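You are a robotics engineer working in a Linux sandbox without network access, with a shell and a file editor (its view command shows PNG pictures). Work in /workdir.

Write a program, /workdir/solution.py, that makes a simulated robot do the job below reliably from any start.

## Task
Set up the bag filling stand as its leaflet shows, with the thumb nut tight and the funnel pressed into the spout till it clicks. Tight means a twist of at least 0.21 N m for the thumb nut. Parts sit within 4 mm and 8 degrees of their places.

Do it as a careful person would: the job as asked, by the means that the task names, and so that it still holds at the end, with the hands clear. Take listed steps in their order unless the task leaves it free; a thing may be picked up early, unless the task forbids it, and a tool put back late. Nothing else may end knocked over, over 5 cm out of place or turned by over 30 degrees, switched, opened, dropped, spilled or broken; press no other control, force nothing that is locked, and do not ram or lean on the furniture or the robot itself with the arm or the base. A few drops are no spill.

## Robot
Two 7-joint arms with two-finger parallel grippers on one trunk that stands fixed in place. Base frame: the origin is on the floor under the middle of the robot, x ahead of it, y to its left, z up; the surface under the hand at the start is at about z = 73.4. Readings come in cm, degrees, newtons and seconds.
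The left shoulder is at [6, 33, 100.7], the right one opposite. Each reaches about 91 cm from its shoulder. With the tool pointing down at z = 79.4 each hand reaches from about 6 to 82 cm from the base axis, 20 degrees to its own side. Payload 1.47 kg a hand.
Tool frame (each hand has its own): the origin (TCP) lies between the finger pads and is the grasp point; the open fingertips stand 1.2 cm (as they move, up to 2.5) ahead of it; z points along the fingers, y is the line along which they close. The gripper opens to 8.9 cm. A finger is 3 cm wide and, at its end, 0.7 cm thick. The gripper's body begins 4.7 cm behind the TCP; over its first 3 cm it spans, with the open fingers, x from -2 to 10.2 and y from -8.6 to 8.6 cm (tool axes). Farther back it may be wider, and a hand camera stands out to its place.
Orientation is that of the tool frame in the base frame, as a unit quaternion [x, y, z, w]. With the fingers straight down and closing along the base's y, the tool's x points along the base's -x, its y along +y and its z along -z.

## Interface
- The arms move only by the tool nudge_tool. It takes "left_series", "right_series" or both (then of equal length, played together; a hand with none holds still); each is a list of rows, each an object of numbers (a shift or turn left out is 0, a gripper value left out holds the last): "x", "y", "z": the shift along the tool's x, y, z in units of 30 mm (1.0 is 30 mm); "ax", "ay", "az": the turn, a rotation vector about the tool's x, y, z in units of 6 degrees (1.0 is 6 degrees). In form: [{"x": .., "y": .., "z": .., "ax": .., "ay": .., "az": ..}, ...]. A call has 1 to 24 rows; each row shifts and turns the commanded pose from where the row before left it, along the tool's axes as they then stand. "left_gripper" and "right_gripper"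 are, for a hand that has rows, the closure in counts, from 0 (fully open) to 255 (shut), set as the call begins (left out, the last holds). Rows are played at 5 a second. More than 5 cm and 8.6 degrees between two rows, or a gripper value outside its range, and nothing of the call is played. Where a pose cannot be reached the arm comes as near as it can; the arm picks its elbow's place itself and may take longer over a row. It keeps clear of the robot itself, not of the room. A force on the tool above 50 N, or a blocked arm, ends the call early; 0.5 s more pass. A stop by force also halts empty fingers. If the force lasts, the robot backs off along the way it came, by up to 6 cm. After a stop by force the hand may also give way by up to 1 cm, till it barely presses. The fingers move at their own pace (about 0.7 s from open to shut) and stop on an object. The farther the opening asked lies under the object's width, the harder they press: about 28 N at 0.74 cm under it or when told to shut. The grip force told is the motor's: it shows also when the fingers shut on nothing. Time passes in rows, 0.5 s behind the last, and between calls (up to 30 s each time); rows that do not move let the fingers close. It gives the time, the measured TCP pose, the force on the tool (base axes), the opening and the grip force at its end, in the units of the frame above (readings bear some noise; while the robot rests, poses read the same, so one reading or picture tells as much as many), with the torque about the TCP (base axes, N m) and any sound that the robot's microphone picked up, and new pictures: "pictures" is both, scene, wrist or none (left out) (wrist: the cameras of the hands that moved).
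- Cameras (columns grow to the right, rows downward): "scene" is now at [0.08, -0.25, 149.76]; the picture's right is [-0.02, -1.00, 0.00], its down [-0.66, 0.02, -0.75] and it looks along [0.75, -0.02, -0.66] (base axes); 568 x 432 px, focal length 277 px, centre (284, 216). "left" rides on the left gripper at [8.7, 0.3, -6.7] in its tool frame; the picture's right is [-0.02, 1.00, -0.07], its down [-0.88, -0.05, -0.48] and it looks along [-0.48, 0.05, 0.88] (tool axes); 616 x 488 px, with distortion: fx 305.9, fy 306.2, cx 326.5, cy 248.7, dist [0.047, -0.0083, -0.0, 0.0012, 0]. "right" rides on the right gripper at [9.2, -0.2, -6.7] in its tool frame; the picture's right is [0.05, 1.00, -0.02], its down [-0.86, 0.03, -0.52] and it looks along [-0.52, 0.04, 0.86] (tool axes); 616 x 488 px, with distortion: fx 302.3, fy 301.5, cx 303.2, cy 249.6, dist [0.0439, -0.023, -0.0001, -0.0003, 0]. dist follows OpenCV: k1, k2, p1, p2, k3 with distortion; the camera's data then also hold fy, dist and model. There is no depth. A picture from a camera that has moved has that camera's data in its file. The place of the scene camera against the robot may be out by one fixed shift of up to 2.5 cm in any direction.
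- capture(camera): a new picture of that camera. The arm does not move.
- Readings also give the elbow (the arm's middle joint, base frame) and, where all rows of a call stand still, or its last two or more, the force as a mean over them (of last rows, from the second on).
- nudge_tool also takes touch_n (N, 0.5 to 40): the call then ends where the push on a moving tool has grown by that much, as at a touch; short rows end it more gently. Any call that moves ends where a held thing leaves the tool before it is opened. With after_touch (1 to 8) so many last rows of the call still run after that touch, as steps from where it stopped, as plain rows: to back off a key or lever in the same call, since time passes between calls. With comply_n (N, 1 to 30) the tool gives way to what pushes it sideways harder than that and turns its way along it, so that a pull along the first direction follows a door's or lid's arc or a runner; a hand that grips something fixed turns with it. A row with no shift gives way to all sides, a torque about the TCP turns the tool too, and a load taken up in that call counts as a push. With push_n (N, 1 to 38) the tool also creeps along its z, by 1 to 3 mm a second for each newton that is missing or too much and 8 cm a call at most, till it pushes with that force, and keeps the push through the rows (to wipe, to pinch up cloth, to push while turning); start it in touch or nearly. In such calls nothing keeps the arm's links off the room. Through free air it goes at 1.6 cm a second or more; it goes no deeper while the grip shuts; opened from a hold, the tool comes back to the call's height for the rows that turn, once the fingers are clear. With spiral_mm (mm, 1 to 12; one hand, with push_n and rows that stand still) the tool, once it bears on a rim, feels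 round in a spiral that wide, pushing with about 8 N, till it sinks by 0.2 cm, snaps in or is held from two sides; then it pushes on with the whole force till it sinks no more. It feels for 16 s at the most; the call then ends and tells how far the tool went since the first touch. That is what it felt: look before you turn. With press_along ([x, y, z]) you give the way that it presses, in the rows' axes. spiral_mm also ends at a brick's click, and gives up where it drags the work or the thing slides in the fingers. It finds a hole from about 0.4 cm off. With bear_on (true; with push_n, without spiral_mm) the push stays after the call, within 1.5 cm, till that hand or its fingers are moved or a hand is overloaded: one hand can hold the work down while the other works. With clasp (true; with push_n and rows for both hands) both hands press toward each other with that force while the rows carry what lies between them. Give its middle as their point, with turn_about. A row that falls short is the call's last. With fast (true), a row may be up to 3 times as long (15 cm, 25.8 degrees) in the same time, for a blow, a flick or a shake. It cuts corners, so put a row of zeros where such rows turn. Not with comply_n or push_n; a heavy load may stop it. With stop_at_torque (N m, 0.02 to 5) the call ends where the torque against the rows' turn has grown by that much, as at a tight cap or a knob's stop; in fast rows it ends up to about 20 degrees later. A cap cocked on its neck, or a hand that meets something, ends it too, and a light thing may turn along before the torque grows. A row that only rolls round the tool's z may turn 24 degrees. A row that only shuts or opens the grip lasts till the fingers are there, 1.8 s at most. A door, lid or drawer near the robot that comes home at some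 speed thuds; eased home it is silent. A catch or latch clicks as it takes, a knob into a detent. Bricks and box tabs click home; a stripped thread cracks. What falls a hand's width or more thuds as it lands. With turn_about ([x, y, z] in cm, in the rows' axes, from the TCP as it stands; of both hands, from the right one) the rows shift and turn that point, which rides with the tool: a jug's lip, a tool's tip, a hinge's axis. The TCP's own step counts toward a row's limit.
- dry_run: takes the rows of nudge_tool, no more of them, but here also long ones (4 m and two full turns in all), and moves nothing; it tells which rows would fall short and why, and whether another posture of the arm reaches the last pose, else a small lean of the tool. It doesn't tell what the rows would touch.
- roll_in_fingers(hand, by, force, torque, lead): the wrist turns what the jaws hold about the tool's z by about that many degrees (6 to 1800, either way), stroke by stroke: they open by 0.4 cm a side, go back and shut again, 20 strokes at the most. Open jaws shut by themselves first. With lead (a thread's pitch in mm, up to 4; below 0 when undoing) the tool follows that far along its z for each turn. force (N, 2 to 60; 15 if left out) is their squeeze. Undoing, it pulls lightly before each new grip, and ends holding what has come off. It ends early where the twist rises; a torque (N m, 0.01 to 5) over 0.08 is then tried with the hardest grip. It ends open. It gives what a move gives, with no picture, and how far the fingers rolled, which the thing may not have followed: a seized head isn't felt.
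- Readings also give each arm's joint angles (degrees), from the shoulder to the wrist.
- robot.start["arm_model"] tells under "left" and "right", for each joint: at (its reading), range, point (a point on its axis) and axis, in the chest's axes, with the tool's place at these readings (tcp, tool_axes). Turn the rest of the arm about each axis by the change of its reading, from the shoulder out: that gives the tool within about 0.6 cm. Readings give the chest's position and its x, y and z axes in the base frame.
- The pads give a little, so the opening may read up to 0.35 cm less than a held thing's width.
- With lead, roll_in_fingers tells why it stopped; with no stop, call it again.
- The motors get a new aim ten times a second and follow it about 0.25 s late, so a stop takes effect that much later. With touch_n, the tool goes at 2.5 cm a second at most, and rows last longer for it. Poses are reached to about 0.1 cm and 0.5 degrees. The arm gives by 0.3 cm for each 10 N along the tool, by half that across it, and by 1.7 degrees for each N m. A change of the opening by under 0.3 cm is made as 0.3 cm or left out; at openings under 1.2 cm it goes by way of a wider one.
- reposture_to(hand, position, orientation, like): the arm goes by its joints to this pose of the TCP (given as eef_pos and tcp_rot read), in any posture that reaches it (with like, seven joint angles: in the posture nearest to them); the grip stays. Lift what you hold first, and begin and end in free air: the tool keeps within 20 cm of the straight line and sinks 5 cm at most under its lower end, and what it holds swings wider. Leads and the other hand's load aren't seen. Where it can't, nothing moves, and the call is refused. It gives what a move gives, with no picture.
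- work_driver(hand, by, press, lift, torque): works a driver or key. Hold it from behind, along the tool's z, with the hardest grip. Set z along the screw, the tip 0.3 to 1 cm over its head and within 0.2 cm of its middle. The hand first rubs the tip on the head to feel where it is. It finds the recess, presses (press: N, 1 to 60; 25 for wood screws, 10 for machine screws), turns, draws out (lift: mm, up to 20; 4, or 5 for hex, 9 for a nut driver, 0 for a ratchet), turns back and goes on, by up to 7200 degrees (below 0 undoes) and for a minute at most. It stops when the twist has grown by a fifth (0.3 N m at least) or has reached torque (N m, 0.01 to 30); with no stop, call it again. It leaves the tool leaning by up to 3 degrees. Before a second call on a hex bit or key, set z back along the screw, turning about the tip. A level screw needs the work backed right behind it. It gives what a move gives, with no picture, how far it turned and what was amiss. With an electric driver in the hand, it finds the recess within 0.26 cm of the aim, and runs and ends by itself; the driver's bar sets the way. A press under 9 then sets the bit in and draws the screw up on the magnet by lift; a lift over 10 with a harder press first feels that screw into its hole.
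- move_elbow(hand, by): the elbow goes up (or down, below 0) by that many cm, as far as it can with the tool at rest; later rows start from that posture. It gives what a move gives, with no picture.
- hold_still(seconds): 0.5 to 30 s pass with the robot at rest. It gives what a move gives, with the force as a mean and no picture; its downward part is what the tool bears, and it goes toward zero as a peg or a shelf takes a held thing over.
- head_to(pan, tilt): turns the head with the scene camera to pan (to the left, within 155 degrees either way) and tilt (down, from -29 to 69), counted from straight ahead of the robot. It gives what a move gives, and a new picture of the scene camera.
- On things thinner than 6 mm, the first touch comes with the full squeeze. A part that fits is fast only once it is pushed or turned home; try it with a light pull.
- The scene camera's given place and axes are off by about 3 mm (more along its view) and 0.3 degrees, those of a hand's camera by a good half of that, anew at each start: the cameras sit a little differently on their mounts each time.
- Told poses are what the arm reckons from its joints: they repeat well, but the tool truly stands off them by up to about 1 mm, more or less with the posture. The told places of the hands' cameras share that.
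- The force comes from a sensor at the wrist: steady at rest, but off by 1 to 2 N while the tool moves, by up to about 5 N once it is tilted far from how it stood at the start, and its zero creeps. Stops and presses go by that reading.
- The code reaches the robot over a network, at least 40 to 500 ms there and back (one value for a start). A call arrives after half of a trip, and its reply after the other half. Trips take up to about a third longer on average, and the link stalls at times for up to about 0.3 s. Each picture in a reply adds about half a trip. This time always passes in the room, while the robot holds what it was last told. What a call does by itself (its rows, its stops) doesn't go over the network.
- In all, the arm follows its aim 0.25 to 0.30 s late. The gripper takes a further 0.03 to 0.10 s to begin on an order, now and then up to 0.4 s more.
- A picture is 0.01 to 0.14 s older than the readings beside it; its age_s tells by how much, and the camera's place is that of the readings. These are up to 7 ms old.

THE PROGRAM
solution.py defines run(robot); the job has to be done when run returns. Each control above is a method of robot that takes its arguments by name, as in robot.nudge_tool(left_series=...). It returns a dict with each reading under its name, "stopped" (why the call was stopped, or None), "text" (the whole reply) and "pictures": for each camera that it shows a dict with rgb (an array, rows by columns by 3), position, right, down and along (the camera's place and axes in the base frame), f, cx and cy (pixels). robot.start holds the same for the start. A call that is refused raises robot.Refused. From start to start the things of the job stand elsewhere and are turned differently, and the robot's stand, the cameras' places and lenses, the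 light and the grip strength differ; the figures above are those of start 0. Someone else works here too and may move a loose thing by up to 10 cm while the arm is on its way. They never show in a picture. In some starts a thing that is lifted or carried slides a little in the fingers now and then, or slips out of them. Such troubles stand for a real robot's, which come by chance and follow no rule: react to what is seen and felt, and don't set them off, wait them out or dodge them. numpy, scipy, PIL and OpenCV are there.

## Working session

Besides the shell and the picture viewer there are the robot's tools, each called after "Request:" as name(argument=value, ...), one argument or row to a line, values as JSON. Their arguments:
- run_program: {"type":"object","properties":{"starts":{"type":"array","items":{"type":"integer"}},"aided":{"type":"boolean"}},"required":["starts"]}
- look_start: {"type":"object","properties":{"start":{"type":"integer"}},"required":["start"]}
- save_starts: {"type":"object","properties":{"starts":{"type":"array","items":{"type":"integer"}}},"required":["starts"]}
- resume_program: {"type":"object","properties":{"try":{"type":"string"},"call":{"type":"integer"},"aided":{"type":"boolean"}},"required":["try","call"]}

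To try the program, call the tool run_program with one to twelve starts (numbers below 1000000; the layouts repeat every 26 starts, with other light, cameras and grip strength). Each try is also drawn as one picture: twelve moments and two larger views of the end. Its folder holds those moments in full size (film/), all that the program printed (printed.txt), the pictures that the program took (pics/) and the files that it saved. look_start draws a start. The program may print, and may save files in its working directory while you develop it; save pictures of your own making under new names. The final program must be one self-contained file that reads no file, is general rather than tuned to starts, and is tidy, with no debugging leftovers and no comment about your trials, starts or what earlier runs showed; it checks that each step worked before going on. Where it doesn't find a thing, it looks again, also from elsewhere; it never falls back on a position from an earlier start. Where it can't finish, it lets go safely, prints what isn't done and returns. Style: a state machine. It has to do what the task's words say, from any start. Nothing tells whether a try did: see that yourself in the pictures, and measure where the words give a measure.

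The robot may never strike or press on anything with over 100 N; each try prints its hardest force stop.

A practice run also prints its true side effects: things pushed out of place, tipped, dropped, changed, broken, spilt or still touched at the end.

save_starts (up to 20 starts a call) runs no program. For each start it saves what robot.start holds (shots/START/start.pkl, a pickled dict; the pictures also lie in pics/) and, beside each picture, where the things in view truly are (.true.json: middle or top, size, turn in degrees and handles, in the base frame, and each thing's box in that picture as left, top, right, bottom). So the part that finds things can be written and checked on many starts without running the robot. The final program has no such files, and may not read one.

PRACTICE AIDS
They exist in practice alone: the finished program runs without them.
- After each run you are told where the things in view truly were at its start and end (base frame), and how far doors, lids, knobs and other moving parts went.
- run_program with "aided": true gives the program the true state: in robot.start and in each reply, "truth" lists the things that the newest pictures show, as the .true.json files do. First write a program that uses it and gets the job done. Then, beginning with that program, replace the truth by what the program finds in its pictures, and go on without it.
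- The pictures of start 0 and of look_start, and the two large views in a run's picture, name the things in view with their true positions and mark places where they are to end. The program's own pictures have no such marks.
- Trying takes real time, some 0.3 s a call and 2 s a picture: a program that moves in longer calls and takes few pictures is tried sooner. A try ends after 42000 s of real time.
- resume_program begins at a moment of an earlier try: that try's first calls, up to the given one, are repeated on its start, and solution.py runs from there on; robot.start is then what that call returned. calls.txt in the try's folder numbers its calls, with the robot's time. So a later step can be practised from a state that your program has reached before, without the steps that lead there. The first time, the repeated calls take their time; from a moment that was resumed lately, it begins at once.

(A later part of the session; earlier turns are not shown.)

```bash
cd /workdir && sed -n 412,460p src/i_job.py; cat dev/t_base.py; cat dev/wrap.py; grep -n "locate_base\|calibrate\|scored" dev/fake.py; cat dev/cfg.py; echo ---; cat dev/cfg0.py; cat dev/build.sh; ls dev/final*; cat dev/ed.py; cat dev/fk.sh
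```

```text
    # ---- Setbacks and the end

    def recover(self):
        """Frees the hand and chooses where to take up the work again."""
        hand, part = self.hand, self.hand.part
        if not self.surveyed:
            return self.survey
        if part and hand.holds_something():
            hand.relax()
            return self.choose if self.setbacks % 2 or self.world.missing() else self.put_back
        hand.let_go()
        if part and np.linalg.norm((part.place() - apply(self.world.seat(part), part.hub))[:2]) < 1:
            part.pose = closest(self.world.seat(part) @ part.symmetries, part.pose)
            return self.inspect
        if part:
            part.found = False
        return self.choose

    def finish(self):
        """Puts down whatever is still held, takes the hands clear and tells what is not done."""
        for hand in self.hands:
            with contextlib.suppress(Setback):
                if hand.part:
                    self.put_back()()
            with contextlib.suppress(Setback):
                if hand.part:
                    hand.lower(hand.pose[2, 3] - self.world.table, TOUCH)
                    hand.let_go()
        with contextlib.suppress(Setback):
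            if self.setbacks:
                self.hand.let_go()
            self.travel(self.hand, self.hand.parking)
        undone = [f'the {name} is not in its place' for name in LEAFLET_ORDER if name not in self.world.fitted]
        undone += ['the thumb nut is not tight'] * (not self.nut_tight)
        undone += ['the funnel has not clicked'] * (not self.funnel_clicked)
        print(f'Not done: {"; ".join(undone)}.' if undone else 'The bag filling stand is set up.')


def run(robot):
    job = Job(robot)
    job.run(job.survey)
exec(open('/workdir/dev/vt.py').read())
import copy
def survey_views(run):
    d='/workdir/runs/'+run; job=load_job(sorted(glob.glob(d+'/st_*choose.pkl'))[0]); V=[]
    for h in job.hands: h.correction=np.eye(4)
    for f in [x for x in sorted(glob.glob(d+'/pics/*.png')) if '/000_' not in x][:14]:
        side=f[:-4].split('_')[-1]; h=job.hands[side=='right']; h.link.readings={side+'_width':8.87}; V.append(View(h,load_pic(f)))
    return job,V
if __name__=='__main__':
  for run in sys.argv[1:]:
    job,V=survey_views(run); w=World(); base=w.parts[BASE]; t=time.time(); true=job.world.parts[BASE]
    C=w.candidates(base,V,[V[7],V[13]],(57,0),WORK_RADIUS); out=[]
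    for s,p in C:
        w=World(); w.put(w.parts[BASE],p); w.table=p[2,3]; w.calibrate(job.hands,V); b=w.parts[BASE]
        out.append('%.2f>%.2f (d%.1f s%.3f)'%(s,w.scored(b,b.pose,V)[0],apart(b.pose,true.pose),w.scale))
        for h in job.hands: h.correction=np.eye(4)
    print(run,'scale %.3f'%job.world.scale,out,'%.0fs'%(time.time()-t),flush=True)

# ---- development wrapper
import pickle, time, os, sys, traceback, glob
np.set_printoptions(precision=2,suppress=True,linewidth=200)
TN={BASE:'filling stand base',FUNNEL:'filling funnel'}
_T0=time.time(); _LIMIT=[1500]; _T={}; _N=[0]; _L=[None]
def dbg(*a):
    if _L[0] is None: _L[0]=open('dbg.txt','w')
    _print(*a,file=_L[0],flush=True)
_print=print
def print(*a): _print(*a); dbg('>>',*a)
_call=Link.call
def call(self,control,**a):
    if time.time()-_T0>_LIMIT[0]: raise RuntimeError('watchdog')
    rep=_call(self,control,**a); _N[0]+=1
    for o in rep.get('truth') or []: _T[o['name']]=dict(o,n=_N[0])
    if _T.get(TN[BASE],{}).get('n')==_N[0]: dbg('BASE',*_T[TN[BASE]]['centre'][:2],_T[TN[BASE]]['yaw'])
    ex={k:(v[15:110] if k=='stopped' else v) for k,v in rep.items() if v is not None and not k.startswith(('left_','right_','chest','head','stopped in')) and 'joints allow' not in k and k not in('text','truth','pictures','t')}
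    if control!='capture':
        s='left' if 'left_series' in a or a.get('hand')=='left' else 'right'; r=self.readings
        dbg('    #%d t%.0f %s %s rows%d'%(_N[0],r['t'],sys._getframe(2).f_code.co_name,s[0],len(a.get(s+'_series',[]))),{k:v for k,v in a.items() if 'series' not in k and k!='press_along'},r[s+'_eef_pos'],'F',r.get(s+'_mean force') or r[s+'_ft_force'],'T',r[s+'_wrist_torque'],'w',r[s+'_width'],r[s+'_grip_force'],ex or '',*(['q',np.int32(r[s+'_joint angles'])] if sys._getframe(2).f_code.co_name=='travel' else []))
    else: dbg('    #%d capture'%_N[0])
    return rep
Link.call=call
def err(p,pose=None):
    o=_T.get(TN.get(p.name,p.name)); pose=p.pose if pose is None else pose
    if pose is None: return ''
    if not o or o['n']<_N[0]: return '%s at %s tilt %.1f'%(p.name,apply(pose,p.shape.middle),angle_between(pose[:3,2],Z))
    return '%s err %s tilt %.1f/%s'%(p.name,apply(pose,p.shape.middle)-o['centre'],angle_between(pose[:3,2],Z),o['tilt'])+('' if p.round else ' yaw %.1f/%s'%(wrap(heading(pose[:3,0])-90),o['yaw']))
_fh=fit_held
def fit_held(part,grip,views,scr):
    t=time.time(); sc,g=_fh(part,grip,views,scr); d=g@inv(grip); dbg('  held %.2f'%sc,'d',apply(d,1.7*Z)-1.7*Z,turn_vector(d),err(part,views.hand.pose@g),'%.1fs'%(time.time()-t)); return sc,g
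def _wrapw(name):
    f=getattr(World,name)
    def g(self,*a,**k):
        t=time.time(); r=f(self,*a,**k); p=a[0] if isinstance(a[0],Part) else self.parts[NUT if 'nut' in name else BASE]; V=a[1] if isinstance(a[0],Part) or name=='calibrate' else a[0]
        dbg('  '+name,r,p.name,'like %.2f'%(self.scored(p,p.pose,V)[0] if p.pose is not None else 0),err(p),'%.1fs'%(time.time()-t),*(['scale %.3f table %.2f'%(self.scale,self.table)] if name=='calibrate' else ['offset',p.pose[:3,3]-self.seat(p)[:3,3]] if name=='seated' else ['gap %.2f'%self.nut_gap()] if name=='track_nut' else [])); return r
    setattr(World,name,g)
for _n in('locate','track','track_stand','track_nut','calibrate','seated','locate_base'):
    if hasattr(World,_n): _wrapw(_n)
_pt=plan_transfer
def plan_transfer(*a):
    t=time.time(); p=_pt(*a); p.hand and dbg('  plan',a[2].name,'%.1f'%p.cost,p.hand.side,'pitch %.0f'%angle_between(p.hold.pose[:3,2],-Z),'yaw/lean',*yaw_and_lean(p.take),'staged' if p.target is not None else '','%.1fs'%(time.time()-t)); return p
class _P(pickle.Pickler):
    def persistent_id(s,o): return 'link' if isinstance(o,Link) else ('c',o.__name__) if isinstance(o,type) and globals().get(o.__name__) is o else None
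def run(robot):
    global _T0
    _T0=t0=time.time(); job=Job(robot); state=job.survey; cfg={}
    exec(open('/workdir/dev/cfg.py').read(),globals(),cfg); _LIMIT[0]=cfg.get('LIMIT',1500)
    if robot.start['t']>1 and 'RESUME' in cfg:
        class U(pickle.Unpickler):
            def persistent_load(s,i): return job.link if i=='link' else globals()[i[1]]
        f=glob.glob('/workdir/runs/%s/st_%03d_*.pkl'%cfg['RESUME'][:2]); f=[x for x in f if cfg['RESUME'][2] in x][0]
        job.__dict__.update(U(open(f,'rb')).load()); state=getattr(job,cfg['RESUME'][2]); _N[0]=cfg['RESUME'][1]+_N[0]
    if cfg.get('DROP'):
        todo=list(cfg['DROP']); rnd=np.random.default_rng(); _play=Hand.play
        def play(h,poses,opening=None,**o):
            if h.part and h.part.name in todo and sys._getframe(2).f_code.co_name=='carry':
                todo.remove(h.part.name); k=max(1,len(poses)-int(rnd.integers(0,5))); dbg('FORCED DROP',h.part.name,k,len(poses))
                _play(h,poses[:k]); return _play(h,[h.pose,shift(rnd.normal(size=3)*[.5,.5,0])@h.pose],h.opening+1.5)
            return _play(h,poses,opening,**o)
        Hand.play=play
    def traced(f):
        def g():
            dbg('STATE',f.__name__,'call',_N[0],'real %.0f'%(time.time()-t0))
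            if f.__name__ in cfg['SAVE']: _P(open('st_%03d_%s.pkl'%(_N[0],f.__name__),'wb')).dump(dict({k:v for k,v in job.__dict__.items() if not callable(v)},_readings={k:v for k,v in job.link.readings.items() if k!='pictures'}))
            if 'HOOK' in cfg and cfg['HOOK'](job,f.__name__): return None
            return f()
        return g
    first=state.__name__
    for n in STATES: setattr(job,n,traced(getattr(job,n)))
    try: job.run(getattr(job,first))
    except Exception: dbg(traceback.format_exc()); raise
49:World.locate_base=_lb; World.locate=World.track=_lo; World.seated=_se; World.track_nut=_tn; World.map_clutter=_mc
50:World.calibrate=World.track_stand=lambda *a:True; World.notice_moves=lambda *a:False; World.in_sight=lambda *a:1
SAVE=('choose','carry','align','insert','inspect','grip_nut','press_funnel','recover','reach_nut','tighten_nut','check_stand','take','check_nut')
RESUME=('014_start2',49,'carry')
LIMIT=3600
LIMIT=6000
DROP=[SLEEVE,SPOUT]
if not hasattr(World,'_done'):
    World._done=set(); World._pt=[plan_transfer]
    def _f(w,h,p,f):
        if p.name not in World._done and (abs(p.pose[2,2])<.6 or p.name==RING_ARM): World._done.add(p.name); return Plan(np.inf,None,None,None,None)
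        return World._pt[0](w,h,p,f)
    globals()['plan_transfer']=_f
---
SAVE=('choose','carry','align','insert','inspect','grip_nut','press_funnel','recover','reach_nut','tighten_nut','check_stand','take','check_nut')
RESUME=('014_start2',49,'carry')
LIMIT=3600
cd /workdir; cat src/*.py > /tmp/final.py
if [ "$1" = final ]; then cp /tmp/final.py solution.py; else
(cat /tmp/final.py dev/wrap.py; python3 -c "
import re; s=open('src/i_job.py').read(); print('STATES=',sorted(set(re.findall(r'self\.(\w+)\b(?![(.\w])',s))&set(re.findall(r'def (\w+)\(self\)',s))|{'survey'}))") > solution.py; fi
python3 -c "import solution" && tail -1 solution.py; rm -rf __pycache__; python3 -m pyflakes /tmp/final.py 2>/dev/null
dev/final_v1.py
def sub(f,a,b):
    f=f if '/' in f else __import__('glob').glob('/workdir/src/%s_*.py'%f)[0]
    s=open(f).read(); assert s.count(a)==1,(f,a[:60],s.count(a)); open(f,'w').write(s.replace(a,b))
export OMP_NUM_THREADS=1 OPENBLAS_NUM_THREADS=1; cd /workdir; (timeout 550 python3 dev/fake.py $1 $2 $3 > /tmp/a.txt 2>&1 &  timeout 550 python3 dev/fake.py $1 $(($2+$3)) $3 > /tmp/b.txt 2>&1; wait); cat /tmp/a.txt /tmp/b.txt > /tmp/c.txt; echo "$1 ok $(grep -c ' ok ' /tmp/c.txt) of $(wc -l < /tmp/c.txt)"; grep "${4:-FAIL\|LIMIT\|Setb\|Error}" /tmp/c.txt | sed 's/ R\(\*[0-9]*\)\?//g; s/Setback: //g' | cut -c1-200
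```

```bash
cd /workdir && cat src/f_hand.py src/g_planner.py
```

```text
# ----------------------------------------------------------------------------
# Moving a hand
# ----------------------------------------------------------------------------

class Setback(Exception):
    """A step did not go as meant; the state machine decides how to go on."""


GIVE = np.array([0.025, 0.025, 0.04])
FINGERS_DOWN = frame(np.diag([1., -1, -1]))


def tool_pose(position, yaw, lean=(0, 0, 0)):
    """Fingers down with the camera toward yaw, then leant by a level rotation vector."""
    return shift(position) @ turn(lean) @ turn(Z * yaw) @ FINGERS_DOWN


def yaw_and_lean(pose):
    lean = swing(-Z, pose[:3, 2])
    return heading((turn(-lean) @ pose)[:3, 0]), lean


def between(start, goal, step=4.0, extra_turns=0):
    """Poses from just after start to goal, near enough to each other to be rows."""
    (yaw, lean), (end_yaw, end_lean) = yaw_and_lean(start), yaw_and_lean(goal)
    way, spin, tip = goal[:3, 3] - start[:3, 3], wrap(end_yaw - yaw) + 360 * extra_turns, end_lean - lean
    count = int(max(np.linalg.norm(way) / step, (abs(spin) + np.linalg.norm(tip)) / 8.2)) + 1
    return [tool_pose(start[:3, 3] + t * way, yaw + t * spin, lean + t * tip)
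            for t in np.arange(1, count + 1) / count]


class Link:
    """The robot's controls, with the newest readings and the sounds heard."""

    def __init__(self, robot):
        self.robot, self.readings, self.sounds = robot, robot.start, []

    def call(self, control, **arguments):
        try:
            reply = getattr(self.robot, control)(**arguments)
        except self.robot.Refused as refusal:
            raise Setback(f'{control} was refused: {refusal}') from refusal
        if 'left_eef_pos' in reply:
            self.readings = reply
        self.sounds.append(str(reply.get('heard', '')))
        return reply

    def heard(self, *sounds):
        return any(sound in heard for sound in sounds for heard in self.sounds)


class Hand:
    """One arm with its gripper and camera, the part that it holds, and that part's pose in the tool's frame."""

    def __init__(self, link, side):
        self.link, self.side = link, side
        start = link.robot.start
        chest = frame(np.transpose(start['chest axes']), start['chest position'])
        self.arm = Arm(start['arm_model'][side], chest)
        picture = start['pictures'].get(side) or link.call('capture', camera=side)['pictures'][side]
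        self.mount = inv(self.pose) @ camera_pose(picture)
        self.correction, self.zero = np.eye(4), np.zeros(6)
        self.part = self.grip = None
        self.outward = np.sign(self.arm.shoulder[1])
        self.parking = tool_pose(self.arm.shoulder + (28, 24 * self.outward, 4), 0)
        self.halt = tool_pose(self.arm.shoulder + (50, -10 * self.outward, 7), 0)

    def reading(self, name):
        return np.array(self.link.readings[f'{self.side}_{name}'], float)

    @property
    def pose(self):
        return frame(Rotation.from_quat(self.reading('tcp_rot')).as_matrix(), self.reading('eef_pos'))

    @property
    def opening(self):
        return float(self.reading('width'))

    def boxes(self, opening=None):
        return gripper_boxes(self.opening if opening is None else opening, self.mount[:3, 3])

    def load(self):
        return apply(self.grip, self.part.shape.skin) if self.part else None

    def rows(self, poses):
        steps = [inv(a) @ b for a, b in zip([self.pose, *poses], poses)]
        return [dict(zip(('x', 'y', 'z', 'ax', 'ay', 'az'), np.r_[step[:3, 3] / 3, turn_vector(step) / 6].tolist()))
                for step in steps]

    def play(self, poses, opening=None, **options):
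        """Runs through the poses and gives the last reply; ends at the first stop."""
        rows = self.rows(poses)
        if opening is not None:
            options[f'{self.side}_gripper'] = int(np.clip(round(255 * (1 - opening / FULL_OPENING)), 0, 255))
        for first in range(0, len(rows), 24):
            reply = self.link.call('nudge_tool', **{f'{self.side}_series': rows[first:first + 24]}, **options)
            if reply['stopped']:
                break
        if self.part and not self.holds_something():
            raise Setback(f'the {self.part.name} has slipped out of the fingers')
        return reply

    def move(self, goal, step=4.0, **options):
        return self.play(between(self.pose, goal, step), **options)

    def lower(self, depth, force):
        """Goes down by that depth, slowly toward the end, or until it touches with that force."""
        near, end = (shift(-way * Z) @ self.pose for way in (max(depth - 1.6, 0), depth))
        return self.play(between(self.pose, near, 0.3) + between(near, end, 0.17), touch_n=force)

    def bear(self, force, poses, **options):
        """Runs through the poses while pressing down with that force."""
        return self.play(poses, push_n=force, press_along=(-self.pose[2, :3]).tolist(), **options)

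    def settle(self, goal, tolerance=0.09):
        """Goes to a nearby goal and takes up what the joints' friction left over."""
        for _ in range(3):
            error = inv(self.pose) @ goal
            if max(np.linalg.norm(error[:3, 3]), np.linalg.norm(turn_vector(error)) / 8) > tolerance:
                self.move(goal, 1.0)

    def look(self):
        return View(self, self.link.call('capture', camera=self.side)['pictures'][self.side])

    def camera_at(self, eye, yaw, lean):
        """The tool pose of that yaw and lean which puts the camera at the eye."""
        pose = tool_pose((0, 0, 0), yaw, lean)
        return shift(eye - apply(pose, self.mount[:3, 3])) @ pose

    def looking_at(self, point, distance, yaw, lean):
        sight = (tool_pose((0, 0, 0), yaw, lean) @ self.mount)[:3, :3] @ unit((0, -0.1, 1))
        return self.camera_at(point - distance * sight, yaw, lean)

    def tare(self):
        self.zero = np.r_[self.force + self.zero[:3], self.reading('wrist_torque')]

    @property
    def force(self):
        steady = self.link.readings.get(f'{self.side}_mean force') is not None
        return self.reading('mean force' if steady else 'ft_force') - self.zero[:3]

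    def torque_about(self, point):
        return self.reading('wrist_torque') - self.zero[3:] + np.cross(self.pose[:3, 3] - point, self.force) / 100

    def relax(self):
        """Gives way until the tool presses on nothing."""
        for _ in range(7):
            if np.linalg.norm(self.force) > 2:
                self.play([shift(GIVE * self.force) @ self.pose] * 4)

    def holds_something(self):
        return self.opening > 0.25 and self.reading('grip_force') > 8

    def set_opening(self, opening):
        return self.play([self.pose], opening)

    def let_go(self):
        """Takes the strain off the fingers, opens them a little and draws them back."""
        part, self.part = self.part, None
        self.relax()
        if part:
            part.pose = self.pose @ self.grip
        self.set_opening(self.opening + RELEASE)
        self.move(self.within_reach(self.pose @ shift(-BACK_OFF * Z), 0.7), 1.0)

    def can_follow(self, poses, margin):
        track = self.arm.follow(self.reading('joint angles'), [self.pose, *poses])
        spare = np.minimum(track - self.arm.limits[:, 0], self.arm.limits[:, 1] - track)
        return bool((spare >= np.minimum(margin, spare[0] - 2)).all() and np.abs(np.diff(track, axis=0)).max() < 28)

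    def straighten(self, space):
        """Where there is room, brings a strayed elbow straight up, and so the joints well within their ranges."""
        pose, joints = self.pose, self.reading('joint angles')
        posture = self.arm.posture(pose)
        way = [self.arm.forward(angles)[0] for angles in np.linspace(joints, posture, 8)]
        if (np.abs(posture - joints).max() > 30 and abs(posture[6]) < 130 and pose[2, 3] > space.table + 12
                and min(space.gap(step, self.boxes(), self.load()) for step in way) > 2.5):
            with contextlib.suppress(Setback):
                self.link.call('reposture_to', hand=self.side, position=pose[:3, 3].tolist(), like=posture.tolist(),
                               orientation=Rotation.from_matrix(pose[:3, :3]).as_quat().tolist())

    def within_reach(self, pose, slack=1.0):
        """The pose, drawn toward the shoulder as far as it takes to reach it."""
        inward = unit((self.arm.shoulder - pose[:3, 3]) * [1, 1, 0])
        for _ in range(4):
            pose = shift(inward * max(0, slack - self.arm.slack(pose))) @ pose
        return pose


# ----------------------------------------------------------------------------
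# Free space: ways to travel, to take a part and to put it down
# ----------------------------------------------------------------------------

class Space:
    """The table and the points above it that a hand and its load must keep off."""

    def __init__(self, table, points):
        self.table, self.points, self.tree = table, points, cKDTree(points)

    def gap(self, pose, boxes, load=None):
        """The least distance of the gripper and its load (points in the tool's frame) from things."""
        near = self.points[self.tree.query_ball_point(apply(pose, -13 * Z), 28)]
        gap = gap_to_boxes(apply(inv(pose), near), boxes)
        if load is not None:
            load = apply(pose, load)
            gap = min(gap, self.tree.query(load, distance_upper_bound=4)[0].min(), load[:, 2].min() - self.table)
        return gap

    def over_table(self, pose, boxes):
        """Whether the fingers are off the table and the rest of the hand well off it."""
        heights = pose[2, 3] + (boxes * pose[2, :3]).min(1).sum(1) - self.table
        return heights[[0, 1, 4, 5]].min() > 0.1 and np.delete(heights, [0, 1, 4, 5]).min() > 1.0

    def route(self, hand, goal, opening, clearance, margin):
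        """The lowest way up, across and down to the goal with that clearance, and that margin, if any, in the joints.

        From under something, the way up begins with a step aside.
        """
        start, boxes, load = hand.pose, hand.boxes(max(hand.opening, opening or 0)), hand.load()
        ends = [min(0.6, self.gap(pose, boxes, load) - 0.4) for pose in (start, goal)]
        if ends[1] < -0.7:
            return None
        slack = min(1.5, hand.arm.slack(start), hand.arm.slack(goal))
        covered = min(self.gap(shift(rise * Z) @ start, boxes, load) for rise in range(1, 16)) < ends[0]
        asides = [[]] + [between(start, shift(5 * way) @ start, 1.5) for way in (-X, Y, -Y, X) if covered]
        for aside, height, turns in itertools.product(asides, self.table + np.arange(6, 46, 3), (0, 1, -1)):
            foot = [start, *aside][-1]
            over = [shift(Z * max(0, height - pose[2, 3])) @ pose for pose in (foot, goal)]
            legs = [aside + between(foot, over[0], 3.2), between(*over, 3.8, turns), between(over[1], goal, 3.2)]
            if len(legs[1]) > 55:
                continue
            legs = [[hand.within_reach(pose, slack) for pose in leg] for leg in legs]
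            needs = [ends[0]] * len(legs[0]) + [clearance] * len(legs[1]) + [ends[1]] * len(legs[2])
            path = sum(legs, [])
            if (all(self.gap(pose, boxes, load) >= need for pose, need in zip(path, needs))
                    and (margin is None or hand.can_follow(path, margin))):
                return path
        return None

    def best_pose(self, hand, poses, opening, rise=0.0, extra=0.0, least_gap=0.15):
        """The cost and index of the best of the tool poses, each to be left backward and reached from above."""
        arm, boxes, most_lean = hand.arm, hand.boxes(opening), 73 if hand.part else 66
        variants = np.array([poses, poses @ shift(-BACK_OFF * Z), shift(rise * Z) @ poses])
        slack, roll = arm.slack(variants), np.abs(arm.roll(variants)).max(0)
        lean = np.degrees(np.arccos(np.clip(-poses[:, 2, 2], -1, 1)))
        costs = (extra + (lean / 35) ** 2 + (roll / 160) ** 4 + np.maximum(0, 1 - slack.min(0) / 5) ** 2 * 3
                 + np.maximum(0, slack.max(0) - 32) / 8)
        out_of_reach = ((slack < 1.0) | (slack > 44) | arm.crowds_other_arm(variants)).any(0)
        costs[out_of_reach | (roll > arm.ROLL_LIMIT) | (lean > most_lean)] = np.inf
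        best = np.inf, None
        for index in np.argsort(costs):
            if costs[index] >= best[0]:
                break
            if not self.over_table(poses[index], boxes):
                continue
            swept = boxes - np.array([BACK_OFF * Z, 0 * Z])
            gap = self.gap(poses[index], swept)
            cost = costs[index] + 4 * max(0, 1 - gap / 3) ** 2
            if gap > least_gap and cost < best[0]:
                best = cost, index
        return best
```

```bash
cd /workdir && cat src/e_vision.py; sed -n 30,80p dev/fake.py
```

```text
# ----------------------------------------------------------------------------
# Pictures, and fitting shapes to their edges
# ----------------------------------------------------------------------------

LIGHT_RED_YELLOW = np.float32([[1 / 3, 1 / 3, 1 / 3], [1, -1, 0], [0.5, 0.5, -1]])
NO_SCREENS = np.zeros((0, 4, 3))
RECOGNISED, CERTAIN = 0.38, 0.5
SLIDES = ((0, 0, 0), (0, .7, 0), (.6, .2, 0), (-.6, .2, 0), (0, .2, 12), (0, .2, -12), (0, .2, 25), (0, .2, -25))


def camera_pose(picture):
    axes = np.transpose([picture['right'], picture['down'], picture['along']])
    return frame(Rotation.from_matrix(axes).as_matrix(), picture['position'])


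def blur(image, sigma):
    return cv2.GaussianBlur(image, (0, 0), sigma)


def sample(image, pixels):
    """The image's values at a table of pixels; zero outside."""
    return cv2.remap(image, np.float32(pixels), None, cv2.INTER_LINEAR)


class View:
    """A hand camera's picture, freed of distortion and colour cast."""

    def __init__(self, hand, picture):
        self.hand, self.told = hand, camera_pose(picture)
        self.lens = np.array([[picture['f'], 0, picture['cx']],
                              [0, picture.get('fy', picture['f']), picture['cy']], [0, 0, 1]])
        self.size = picture['rgb'].shape[1::-1]
        source = cv2.initUndistortRectifyMap(self.lens, np.array(picture.get('dist', np.zeros(5)), float), None,
                                             self.lens, self.size, cv2.CV_32FC2)[0]
        rgb = cv2.remap(np.float32(picture['rgb']), source, None, cv2.INTER_CUBIC, borderMode=cv2.BORDER_REPLICATE)
        self.inside = np.uint8(((source > 2) & (source < np.array(self.size) - 3)).all(2))
        fingers = [apply(inv(hand.mount @ hand.correction), cuboid(*box)) for box in hand.boxes()[:8]]
        self.fingers, self.clear = np.concatenate(fingers), self.inside.copy()
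        for box in fingers:
            cv2.fillConvexPoly(self.clear, cv2.convexHull(np.int32(self.pixels(box).reshape(-1, 2))), 0)
        self.clear = cv2.erode(self.clear, np.ones((15, 15), np.uint8))
        rgb = np.maximum(rgb, 0) / np.maximum(np.median(rgb[self.clear > 0]), 10)
        rgb = rgb / self._cast(rgb)
        self.tones = np.log(rgb + 0.2) @ LIGHT_RED_YELLOW.T
        opposed = rgb @ LIGHT_RED_YELLOW.T
        smooth = np.dstack([blur(opposed[..., 0], 0.6), 0.8 * blur(opposed[..., 1:], 1.0)])
        gain = (self.inside / 32 / (blur(opposed[..., 0], 5) + 0.2))[..., None]
        dx, dy = gain * cv2.Scharr(smooth, -1, 1, 0), gain * cv2.Scharr(smooth, -1, 0, 1)
        self.tensor = np.float32(np.dstack([(dx * dx).sum(2), (dx * dy).sum(2), (dy * dy).sum(2)]))
        self.grain = np.sqrt(np.median((self.tensor[..., 0] + self.tensor[..., 2])[self.clear > 0]))

    def _cast(self, rgb):
        """The commonest tint, which is the table's."""
        tints = np.log(blur(rgb, 2)[::4, ::4][self.clear[::4, ::4] > 0] + 0.02)
        tints -= tints.mean(1, keepdims=True)
        dull = np.linalg.norm(tints, axis=1)
        return np.exp(np.median(tints[dull <= max(0.3, np.percentile(dull, 10))], axis=0))

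    @property
    def pose(self):
        return self.told @ self.hand.correction

    def pixels(self, points):
        """Where points given in the camera's frame show."""
        return points[..., :2] / np.maximum(points[..., 2:], 0.5) * self.lens.diagonal()[:2] + self.lens[:2, 2]

    def shows(self, points, screens):
        """Which of the points, in the camera's frame, are in the picture and behind neither a finger nor a screen."""
        pixels = self.pixels(points)
        shown = (points[:, 2] > 2) & ((pixels > 14) & (pixels < np.array(self.size) - 15)).all(1)
        shown[shown] = ~hidden(points[shown], np.concatenate([self.fingers, apply(inv(self.pose), screens)]))
        return shown

    def edges_of(self, shape, placement):
        """A placed shape's edge points: their indices, places, and normals and lengths in the picture."""
        index = shape.edges_seen_from(inv(placement)[:3, 3])
        points = apply(placement, shape.edge_points[index])
        ways = 100 * (self.pixels(points + 0.01 * shape.edge_ways[index] @ placement[:3, :3].T) - self.pixels(points))
        return index, points, unit(ways[:, ::-1] * [1, -1]), np.linalg.norm(ways, axis=1) * shape.edge_lengths[index]

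    def contrast(self, normals, pixels=None):
        """How strongly an edge with that normal shows at each pixel, in units of a just visible one."""
        xx, xy, yy = np.moveaxis(self.tensor if pixels is None else sample(self.tensor, pixels), -1, 0)
        x, y = np.moveaxis(normals, -1, 0)
        across = np.maximum(xx * x * x + 2 * xy * x * y + yy * y * y, 0)
        lengthwise = np.maximum(xx + yy - across, 0)
        return np.maximum(np.sqrt(across) - np.sqrt(lengthwise), 0) / np.hypot(0.008, 1.5 * self.grain)

    def edge_maps(self):
        """For eight normals: how much better an edge with that normal shows nearby than one across it."""
        maps = []
        for angle in np.arange(8) * np.pi / 8:
            contrast = np.float32(self.contrast(np.float32([np.cos(angle), np.sin(angle)])) * self.clear)
            maps.append(blur(cv2.dilate(contrast ** 2 / (contrast ** 2 + 1), np.ones((3, 3))), 1.0))
        return np.float16(maps - 0.7 * np.roll(maps, 4, axis=0))

    def painted(self, paint):
        """Where the picture has that colour."""
        hue, stray, _, lightest = paint
        light, red, yellow = np.moveaxis(blur(self.tones, 0.7), -1, 0)
        if hue is None:
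            return np.float32((np.hypot(red, yellow) < 0.3) & (light < lightest))
        return np.float32((np.hypot(red, yellow) > 0.2) & (abs(wrap(np.degrees(np.arctan2(yellow, red)) - hue)) < stray))


class Outline:
    """The visible edge points of a placed shape, each with the picture's edges that lie across from it."""

    def __init__(self, view, shape, placement, screens, reach):
        index, points, normals, lengths = view.edges_of(shape, placement)
        shown = view.shows(points, screens)
        self.share, self.index = shown.mean(), index[shown]
        self.points, self.pixels = shape.edge_points[self.index], view.pixels(points[shown])
        self.normals, self.weights = normals[shown], np.minimum(lengths[shown], 8)
        steps = np.arange(-np.ceil(reach) - 1, np.ceil(reach) + 2)
        profile = np.zeros((0, len(steps)))
        if shown.any():
            profile = view.contrast(self.normals[:, None], self.pixels[:, None] + steps[:, None] * self.normals[:, None])
        before, here, after = profile[:, :-2], profile[:, 1:-1], profile[:, 2:]
        peak = (here > before) & (here >= after)
        self.offsets = steps[1:-1] + peak * (after - before) / np.maximum(4 * here - 2 * (before + after), 1e-9)
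        self.strengths = peak * here ** 2 / (here ** 2 + 1)

    def match(self, moved, tolerance):
        """For each point, moved by so many pixels: the offset of the likely edge, and how well it shows."""
        likely = self.strengths * np.exp(-0.5 * ((self.offsets - np.reshape(moved, (-1, 1))) / tolerance) ** 2)
        return (likely ** 2 * self.offsets).sum(1) / ((likely ** 2).sum(1) + 1e-12), likely.max(1)


def adjust(sightings, place, spread, tolerances):
    """Finds the parameters, each of about its spread, at which place() lays the shapes on the pictures' edges.

    A sighting is a view, a shape and the quads that may screen it; place() gives the shapes in the cameras' frames.
    """
    spread = np.asarray(spread, float)
    state, eye = np.zeros(len(spread)), np.eye(len(spread))
    for tolerance in tolerances:
        placements = np.array(place(state * spread))
        slopes = np.array([place((state + 1e-3 * step) * spread) for step in eye]) - placements
        outlines, jacobians = [], []
        for (view, shape, screens), placement, slope in zip(sightings, placements, slopes.swapaxes(0, 1)):
            outline = Outline(view, shape, placement, screens, 3 * tolerance)
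            moved = [view.pixels(apply(placement + change, outline.points)) - outline.pixels for change in slope]
            outlines.append(outline)
            jacobians.append(1e3 * (np.array(moved) * outline.normals).sum(2).T)
        step = np.zeros(len(spread))
        for _ in range(5):
            stiffness, pull = eye.copy(), -state
            for outline, jacobian in zip(outlines, jacobians):
                offsets, support = outline.match(jacobian @ step, tolerance)
                weighted = jacobian.T * (outline.weights * support / (25 * tolerance ** 2))
                stiffness, pull = stiffness + weighted @ jacobian, pull + weighted @ offsets
            step = np.linalg.solve(stiffness, pull)
        state = state + step
    return state * spread


def refine(part, pose, views, screens, spread, tolerances):
    """The pose near the given one that fits the views best; spread is for shifts along and turns about x, y, z."""
    hub, to_cameras = apply(pose, part.hub), inv(np.array([view.pose for view in views]))
    change = adjust([(view, part.shape, screens) for view in views],
                    lambda change: to_cameras @ twist(change, hub) @ pose, spread, tolerances)
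    return twist(change, hub) @ pose


def balanced(normals, lengths):
    """Weights for edge points, such that long edges in one direction do not outweigh all the others."""
    return lengths / ((normals @ normals.T) ** 8 @ lengths / lengths.sum() + 0.05)


def likeness(part, pose, views, screens):
    """From 0 to 1: how well the views show the part's edges and colour at that pose."""
    paints, seen, found, painted = part.paints(pose), [], [], []
    for view in views:
        placement = inv(view.pose) @ pose
        outline = Outline(view, part.shape, placement, screens, 4)
        skin = apply(placement, part.shape.skin[::1 + len(part.shape.skin) // 200])
        skin = skin[view.shows(skin, np.concatenate([screens, apply(pose, part.shape.quads)]))]
        if outline.share < 0.2 or not len(skin):
            continue
        tolerance = np.hypot(0.9, 0.04 * view.lens[0, 0] / np.linalg.norm(apply(placement, part.hub)))
        seen.append(outline.share)
        found.append(np.average(outline.match(0, tolerance)[1], weights=balanced(outline.normals, outline.weights)))
        painted.append([sample(view.painted(paint), view.pixels(skin)[None])[0] for paint in paints])
    if not seen:
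        return 0.0
    colour = min(np.interp(share, (0, 0.6 * paint.share, 2 * paint.share + 0.08, 3 * paint.share + 0.15), (0, 1, 1, 0))
                 for paint, share in zip(paints, np.hstack(painted).mean(1)))
    return float(np.dot(seen, found) / (sum(seen) + 0.1) * colour)


def stands_out(part, pose, views):
    """Whether the part's colour ends at its outline, as it does not on a larger thing of that colour."""
    paint, around = PAINT[part.name], []
    for view in views:
        hull = cv2.convexHull(np.float32(view.pixels(apply(inv(view.pose) @ pose, part.shape.corners))))[:, 0]
        halo = (hull + 5 * unit(hull - hull.mean(0)))[None]
        around.extend(sample(view.painted(paint), halo)[sample(view.clear, halo) > 0])
    return paint.hue is None or sum(around) < 0.6 * paint.share * len(around)


def could_be_anything(part, pose, views):
    """Whether this is the nut on its edge with no view of its brass, which any small dark thing resembles."""
    face = apply(pose, part.shape.high[2] * Z + 0.6 * np.array([X, Y, -X, -Y]))
    brass = (sample(view.painted(PAINT[NUT]), view.pixels(apply(inv(view.pose), face))[None]).mean()
             for view in views if angle_between(view.pose[:3, 3] - face[0], pose[:3, 2]) < 75)
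    return part.name == NUT and abs(pose[2, 2]) <= 0.5 and max(brass, default=0) < 0.7


def fit_held(part, grip, view, screens):
    """The likeness and the pose in the tool's frame of a held part, which may have slid or swung between the pads."""
    tool, pads = view.told @ inv(view.hand.mount), 1.7 * Z

    def fit(guess, spread, tolerances, doubt):
        change = adjust([(view, part.shape, screens)],
                        lambda change: [inv(view.pose) @ tool @ twist(change, pads) @ guess], spread, tolerances)
        fitted = twist(change, pads) @ guess
        return likeness(part, tool @ fitted, [view], screens) - doubt, fitted

    fits = [fit(grip, (.1, .04, .06, 1, 1.5, 1), (6, 4, 2.5, 1.5, 1), 0),
            fit(grip, (.15, .1, .1, 3, 2, 1.5), (12, 8, 5, 3, 2, 1.2), 0.02)]
    fits += [fit(twist((x, 0, z, 0, angle, 0), pads) @ grip, (.4, .06, .4, 2, 8, 1.5), (12, 8, 5, 3, 2, 1.2), 0.08)
             for x, z, angle in SLIDES]
    return max(fits, key=lambda entry: entry[0])


def proposals(part, rest, spots, view, edge_maps):
    """The few poses, with the part lying in that way on one of the spots, that suit the view's edges best."""
    paint, to_camera = part.paints(rest)[0], inv(view.pose)
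    hubs = apply(to_camera, spots + apply(rest, part.hub))
    size = 0.5 * min(part.shape.radius, 5) * view.lens[0, 0] / max(view.pose[2, 3] - spots[0, 2], 10)
    hints = np.dstack([view.painted(paint) / paint.share, 2 * np.float32(edge_maps).max(0)])
    likely = (sample(blur(hints * view.clear[..., None], size), view.pixels(hubs)[None])[0] > 0.25).all(1)
    spots = spots[likely & (hubs[:, 2] > 5)]
    tiles = np.unique(spots[:, :2] // 6, axis=0, return_inverse=True)[1].ravel()
    yaws = [0] if part.round and abs(rest[2, 2]) > 0.99 else range(0, 360, 12)
    found = []
    for tile, yaw in itertools.product(set(tiles), yaws):
        members = spots[tiles == tile]
        pose = shift(members.mean(0)) @ turn(Z * yaw) @ rest
        index, points, normals, lengths = view.edges_of(part.shape, to_camera @ pose)
        weights = np.cumsum(balanced(normals, lengths))
        chosen = np.searchsorted(weights, (np.arange(80) + 0.5) / 80 * weights[-1])
        offsets = members - members.mean(0)
        pixels = view.pixels(points[chosen] + (offsets @ to_camera[:3, :3].T)[:, None])
        columns, rows = np.moveaxis(np.clip(np.rint(pixels), 0, np.array(view.size) - 1).astype(int), -1, 0)
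        bins = np.rint(np.arctan2(normals[chosen, 1], normals[chosen, 0]) * 8 / np.pi).astype(int) % 8
        scores = edge_maps[bins, rows, columns].mean(1, dtype=float)
        found.append((scores.max(), shift(offsets[scores.argmax()]) @ pose))
    return distinct(part, found, 3 if len(yaws) == 1 else 8)


def distinct(part, scored_poses, count):
    """The best of the scored poses, leaving out those that nearly repeat a better one."""
    kept = []
    marks = part.hub + np.array([0 * Z, 3 * Z] + ([] if part.round else [4 * X]))
    for score, pose in sorted(scored_poses, key=lambda entry: -entry[0]):
        if len(kept) < count and all(np.abs(apply(pose - other, marks)).max() > 1.5 for _, other in kept):
            kept.append((score, pose))
    return kept


def stereo_points(view, others, table):
    """Points of the things that stand on the table, from sweeping a level plane through the views."""
    def detail(picture):
        fine = blur(picture.tones, 0.8) - blur(picture.tones, 3)
        fine[..., 1:] *= 0.4
        energy = np.sqrt(blur((fine ** 2).sum(2), 3))
        return fine / (energy + 0.02)[..., None], energy

    (reference, energy), details = detail(view), [detail(other)[0] for other in others]
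    rays = view.pose[:3, :3] @ inv(view.lens)
    drops = 1 / np.linspace(1 / (view.pose[2, 3] - table + 2), 1 / 14, 100)
    costs = np.empty((len(drops), *energy[::2, ::2].shape), np.float32)
    for cost, drop in zip(costs, drops):
        total, count = 0.25, 0.5
        for other, fine in zip(others, details):
            baseline = view.pose[:3, 3] - other.pose[:3, 3]
            mapping = other.lens @ other.pose[:3, :3].T @ (np.eye(3) - np.outer(baseline, Z) / drop) @ rays
            warped, clear = (cv2.warpPerspective(image, mapping, view.size, flags=cv2.INTER_LINEAR | cv2.WARP_INVERSE_MAP)
                             for image in (fine, other.clear))
            difference = cv2.transform(cv2.absdiff(warped, reference) ** 2, np.ones((1, 3)))
            total = total + (cv2.blur(difference, (11, 11)) * clear)[::2, ::2]
            count = count + clear[::2, ::2]
        cost[:] = total / count
    best, least = costs.argmin(0), costs.min(0)
    costs[abs(np.arange(len(drops), dtype=np.int8)[:, None, None] - np.int8(best)) < 4] = np.inf
    sure = (least < 0.22) & (costs.min(0) > 1.6 * least) & ((energy > 0.02) & (view.clear > 0))[::2, ::2]
    sure &= (view.tensor[::2, ::2, [0, 2]].sum(2) > (0.01 + 2 * view.grain) ** 2) & (best < len(drops) - 1)
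    rows, columns = np.nonzero(sure)
    ways = np.c_[2 * columns, 2 * rows, np.ones(len(rows))] @ rays.T
    points = view.pose[:3, 3] - ways / ways[:, 2:] * drops[best[sure], None]
    points = points[(points[:, 2] > table + 0.7) & (ways[:, 2] < -0.3)]
    return points[cKDTree(points).query_ball_point(points, 1.5, return_length=True) >= 8]


                p=s.job.part; pose=p.pose
                if p.name in HALFWAY and not (p.name==NUT and pose[2,2]<.5 and int(s.t)%2): pose=turn(swing(pose[:3,2]*np.sign(pose[2,2]),Z),p.place())@pose
                TRUE[p.name]=p.grounded(p.nearest_rest(pose)[1],TABLE)
        s.r[h.side+'_wrist_torque']=[0,0,.4*(st=='tighten_nut')]
        if st=='turn_nut':
            s.turned+=-sum(r['az'] for r in rows)*-6/max(.5,-pose[2,2]); s.r['stopped']='x' if s.turned>2600 else None
        if st=='drag' and 'touch_n' in a and PEND: TRUE[PEND[0]]=PEND[1]@TRUE[PEND[0]]; PEND.clear()
        if st=='press_funnel' and len(rows)==1: s.r['heard']='snap'
        return s.r
class V_:
    def __init__(s,h): s.hand=h
Hand.look=lambda s:V_(s)
def stereo_points(*a): return NO_POINTS
def fit_held(p,g,v,s): return 1,g
def _lb(s,*a): s.table=TABLE; s.put(s.parts[BASE],TRUE[BASE]); return True
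def _lo(s,p,*a): s.put(p,TRUE[p.name]); return True
def _se(s,p,*a): p.pose=s.seat(p); return True
def _tn(s,*a): n=s.parts[NUT]; n.pose=shift(Z*(s.seat(n)[2,3]-RB.turned/360*.125-n.pose[2,3]))@n.pose; return True
def _mc(s,*a): s.clutter=CL
World.locate_base=_lb; World.locate=World.track=_lo; World.seated=_se; World.track_nut=_tn; World.map_clutter=_mc
World.calibrate=World.track_stand=lambda *a:True; World.notice_moves=lambda *a:False; World.in_sight=lambda *a:1
_pt=plan_transfer
def plan_transfer(*a):
    t=time.time(); p=_pt(*a); LOG.append('%s%d:%s%.1f%s%s'%(a[2].name.split()[-1][:3],a[2].nearest_rest(a[2].pose)[0],(p.hand.side[0] if p.hand else '-'),p.cost,'S' if p.target is not None else '','(%.0fs)'%(time.time()-t) if time.time()-t>5 else '')); return p
_pd=plan_drag
def plan_drag(w,hs,p,b):
    d=_pd(w,hs,p,b); m=min(ways_to_shift(p,w.table),key=lambda o:np.linalg.norm(apply(o[2][-1],o[0])-o[0]-d.way[-1]))[2]
    PEND[:]=[p.name,m[-1 if d.on_top else 13]]; LOG.append('top' if d.on_top else 'roll'); os.environ.get('V') and _print('  ',p.place(),'axis %.0f'%heading(p.pose[:3,2]),d.hand.side,d.on_top,d.way[-1],'spot',free_spot(w,p)); return d
PEND=[]
_ps=plan_stroke
def plan_stroke(*a): p=_ps(*a); LOG.append('sw%d/%.0f'%(p.sweep,p.hold.cost)); return p
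def box(c,size,yaw=0): return apply(shift(c)@turn(Z*yaw),Shape(cuboid(-np.array(size)*[.5,.5,0],np.array(size)*[.5,.5,1])).skin[::3])
def layout(rng,mode):
    global TABLE,TRUE,CL
    TABLE=rng.uniform(72.3,74.4); P={n:Part(n,1) for n in PIECES}; bx,by=rng.uniform(58,71),rng.uniform(-26,22)
    TRUE={BASE:shift((bx,by,TABLE))@turn(Z*rng.uniform(-45,45))@shift(5.5*X)}
    CL=[np.array([(83+.38*h,y,TABLE+h) for h in range(25) for y in np.r_[by-18:by+14,by-75:by-32]]),box((61,by-53,TABLE),(12,38,10)),box((61,by-74,TABLE),(6,10,38)),box((49,by-35,TABLE),(3,20,2)),box((rng.uniform(63,73),by-rng.uniform(15,25),TABLE),(6,6,3))]
    occ=np.concatenate(CL+[apply(TRUE[BASE],P[BASE].shape.skin)]); CL=np.concatenate(CL); odd=LEAFLET_ORDER[int(mode[1])] if mode[0]=='o' else None
    for n in rng.permutation(LEAFLET_ORDER):
        p=P[n]
        while True:
            r=rng.integers(1,len(p.rests)) if n==odd else int(n==FUNNEL and rng.random()<.3)
            r=int(mode[2]) if n==odd and len(mode)>2 else r
            x,y=rng.uniform(70 if n==odd and 'f' in mode else max(37,bx-28),min(81,bx+14)),by+rng.uniform(-28,30); pose=shift((x,y,TABLE))@turn(Z*rng.uniform(0,360))@p.rests[r]; sk=apply(pose,p.shape.skin)
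            if np.hypot(x-bx,y-by)<31 and cKDTree(occ[:,:2]).query(sk[::5,:2])[0].min()>1.0: break
        TRUE[n]=pose; occ=np.r_[occ,sk]
def trial(seed,mode):
    global RB,job
    rng=np.random.default_rng(seed); layout(rng,mode); LOG.clear(); RB=Robot(rng); job=RB.job=Job(RB); t=time.time(); first={n:apply(p,job.world.parts[n].hub)[:2] for n,p in TRUE.items()}
    if mode[0]=='o':
        k=int(mode[1]); w=job.world; _lb(w); _mc(w); job.surveyed=True; job.nut_tight=True; job.funnel_clicked=True; job.hand=job.hands[1]; job.check_stand=lambda:None
```

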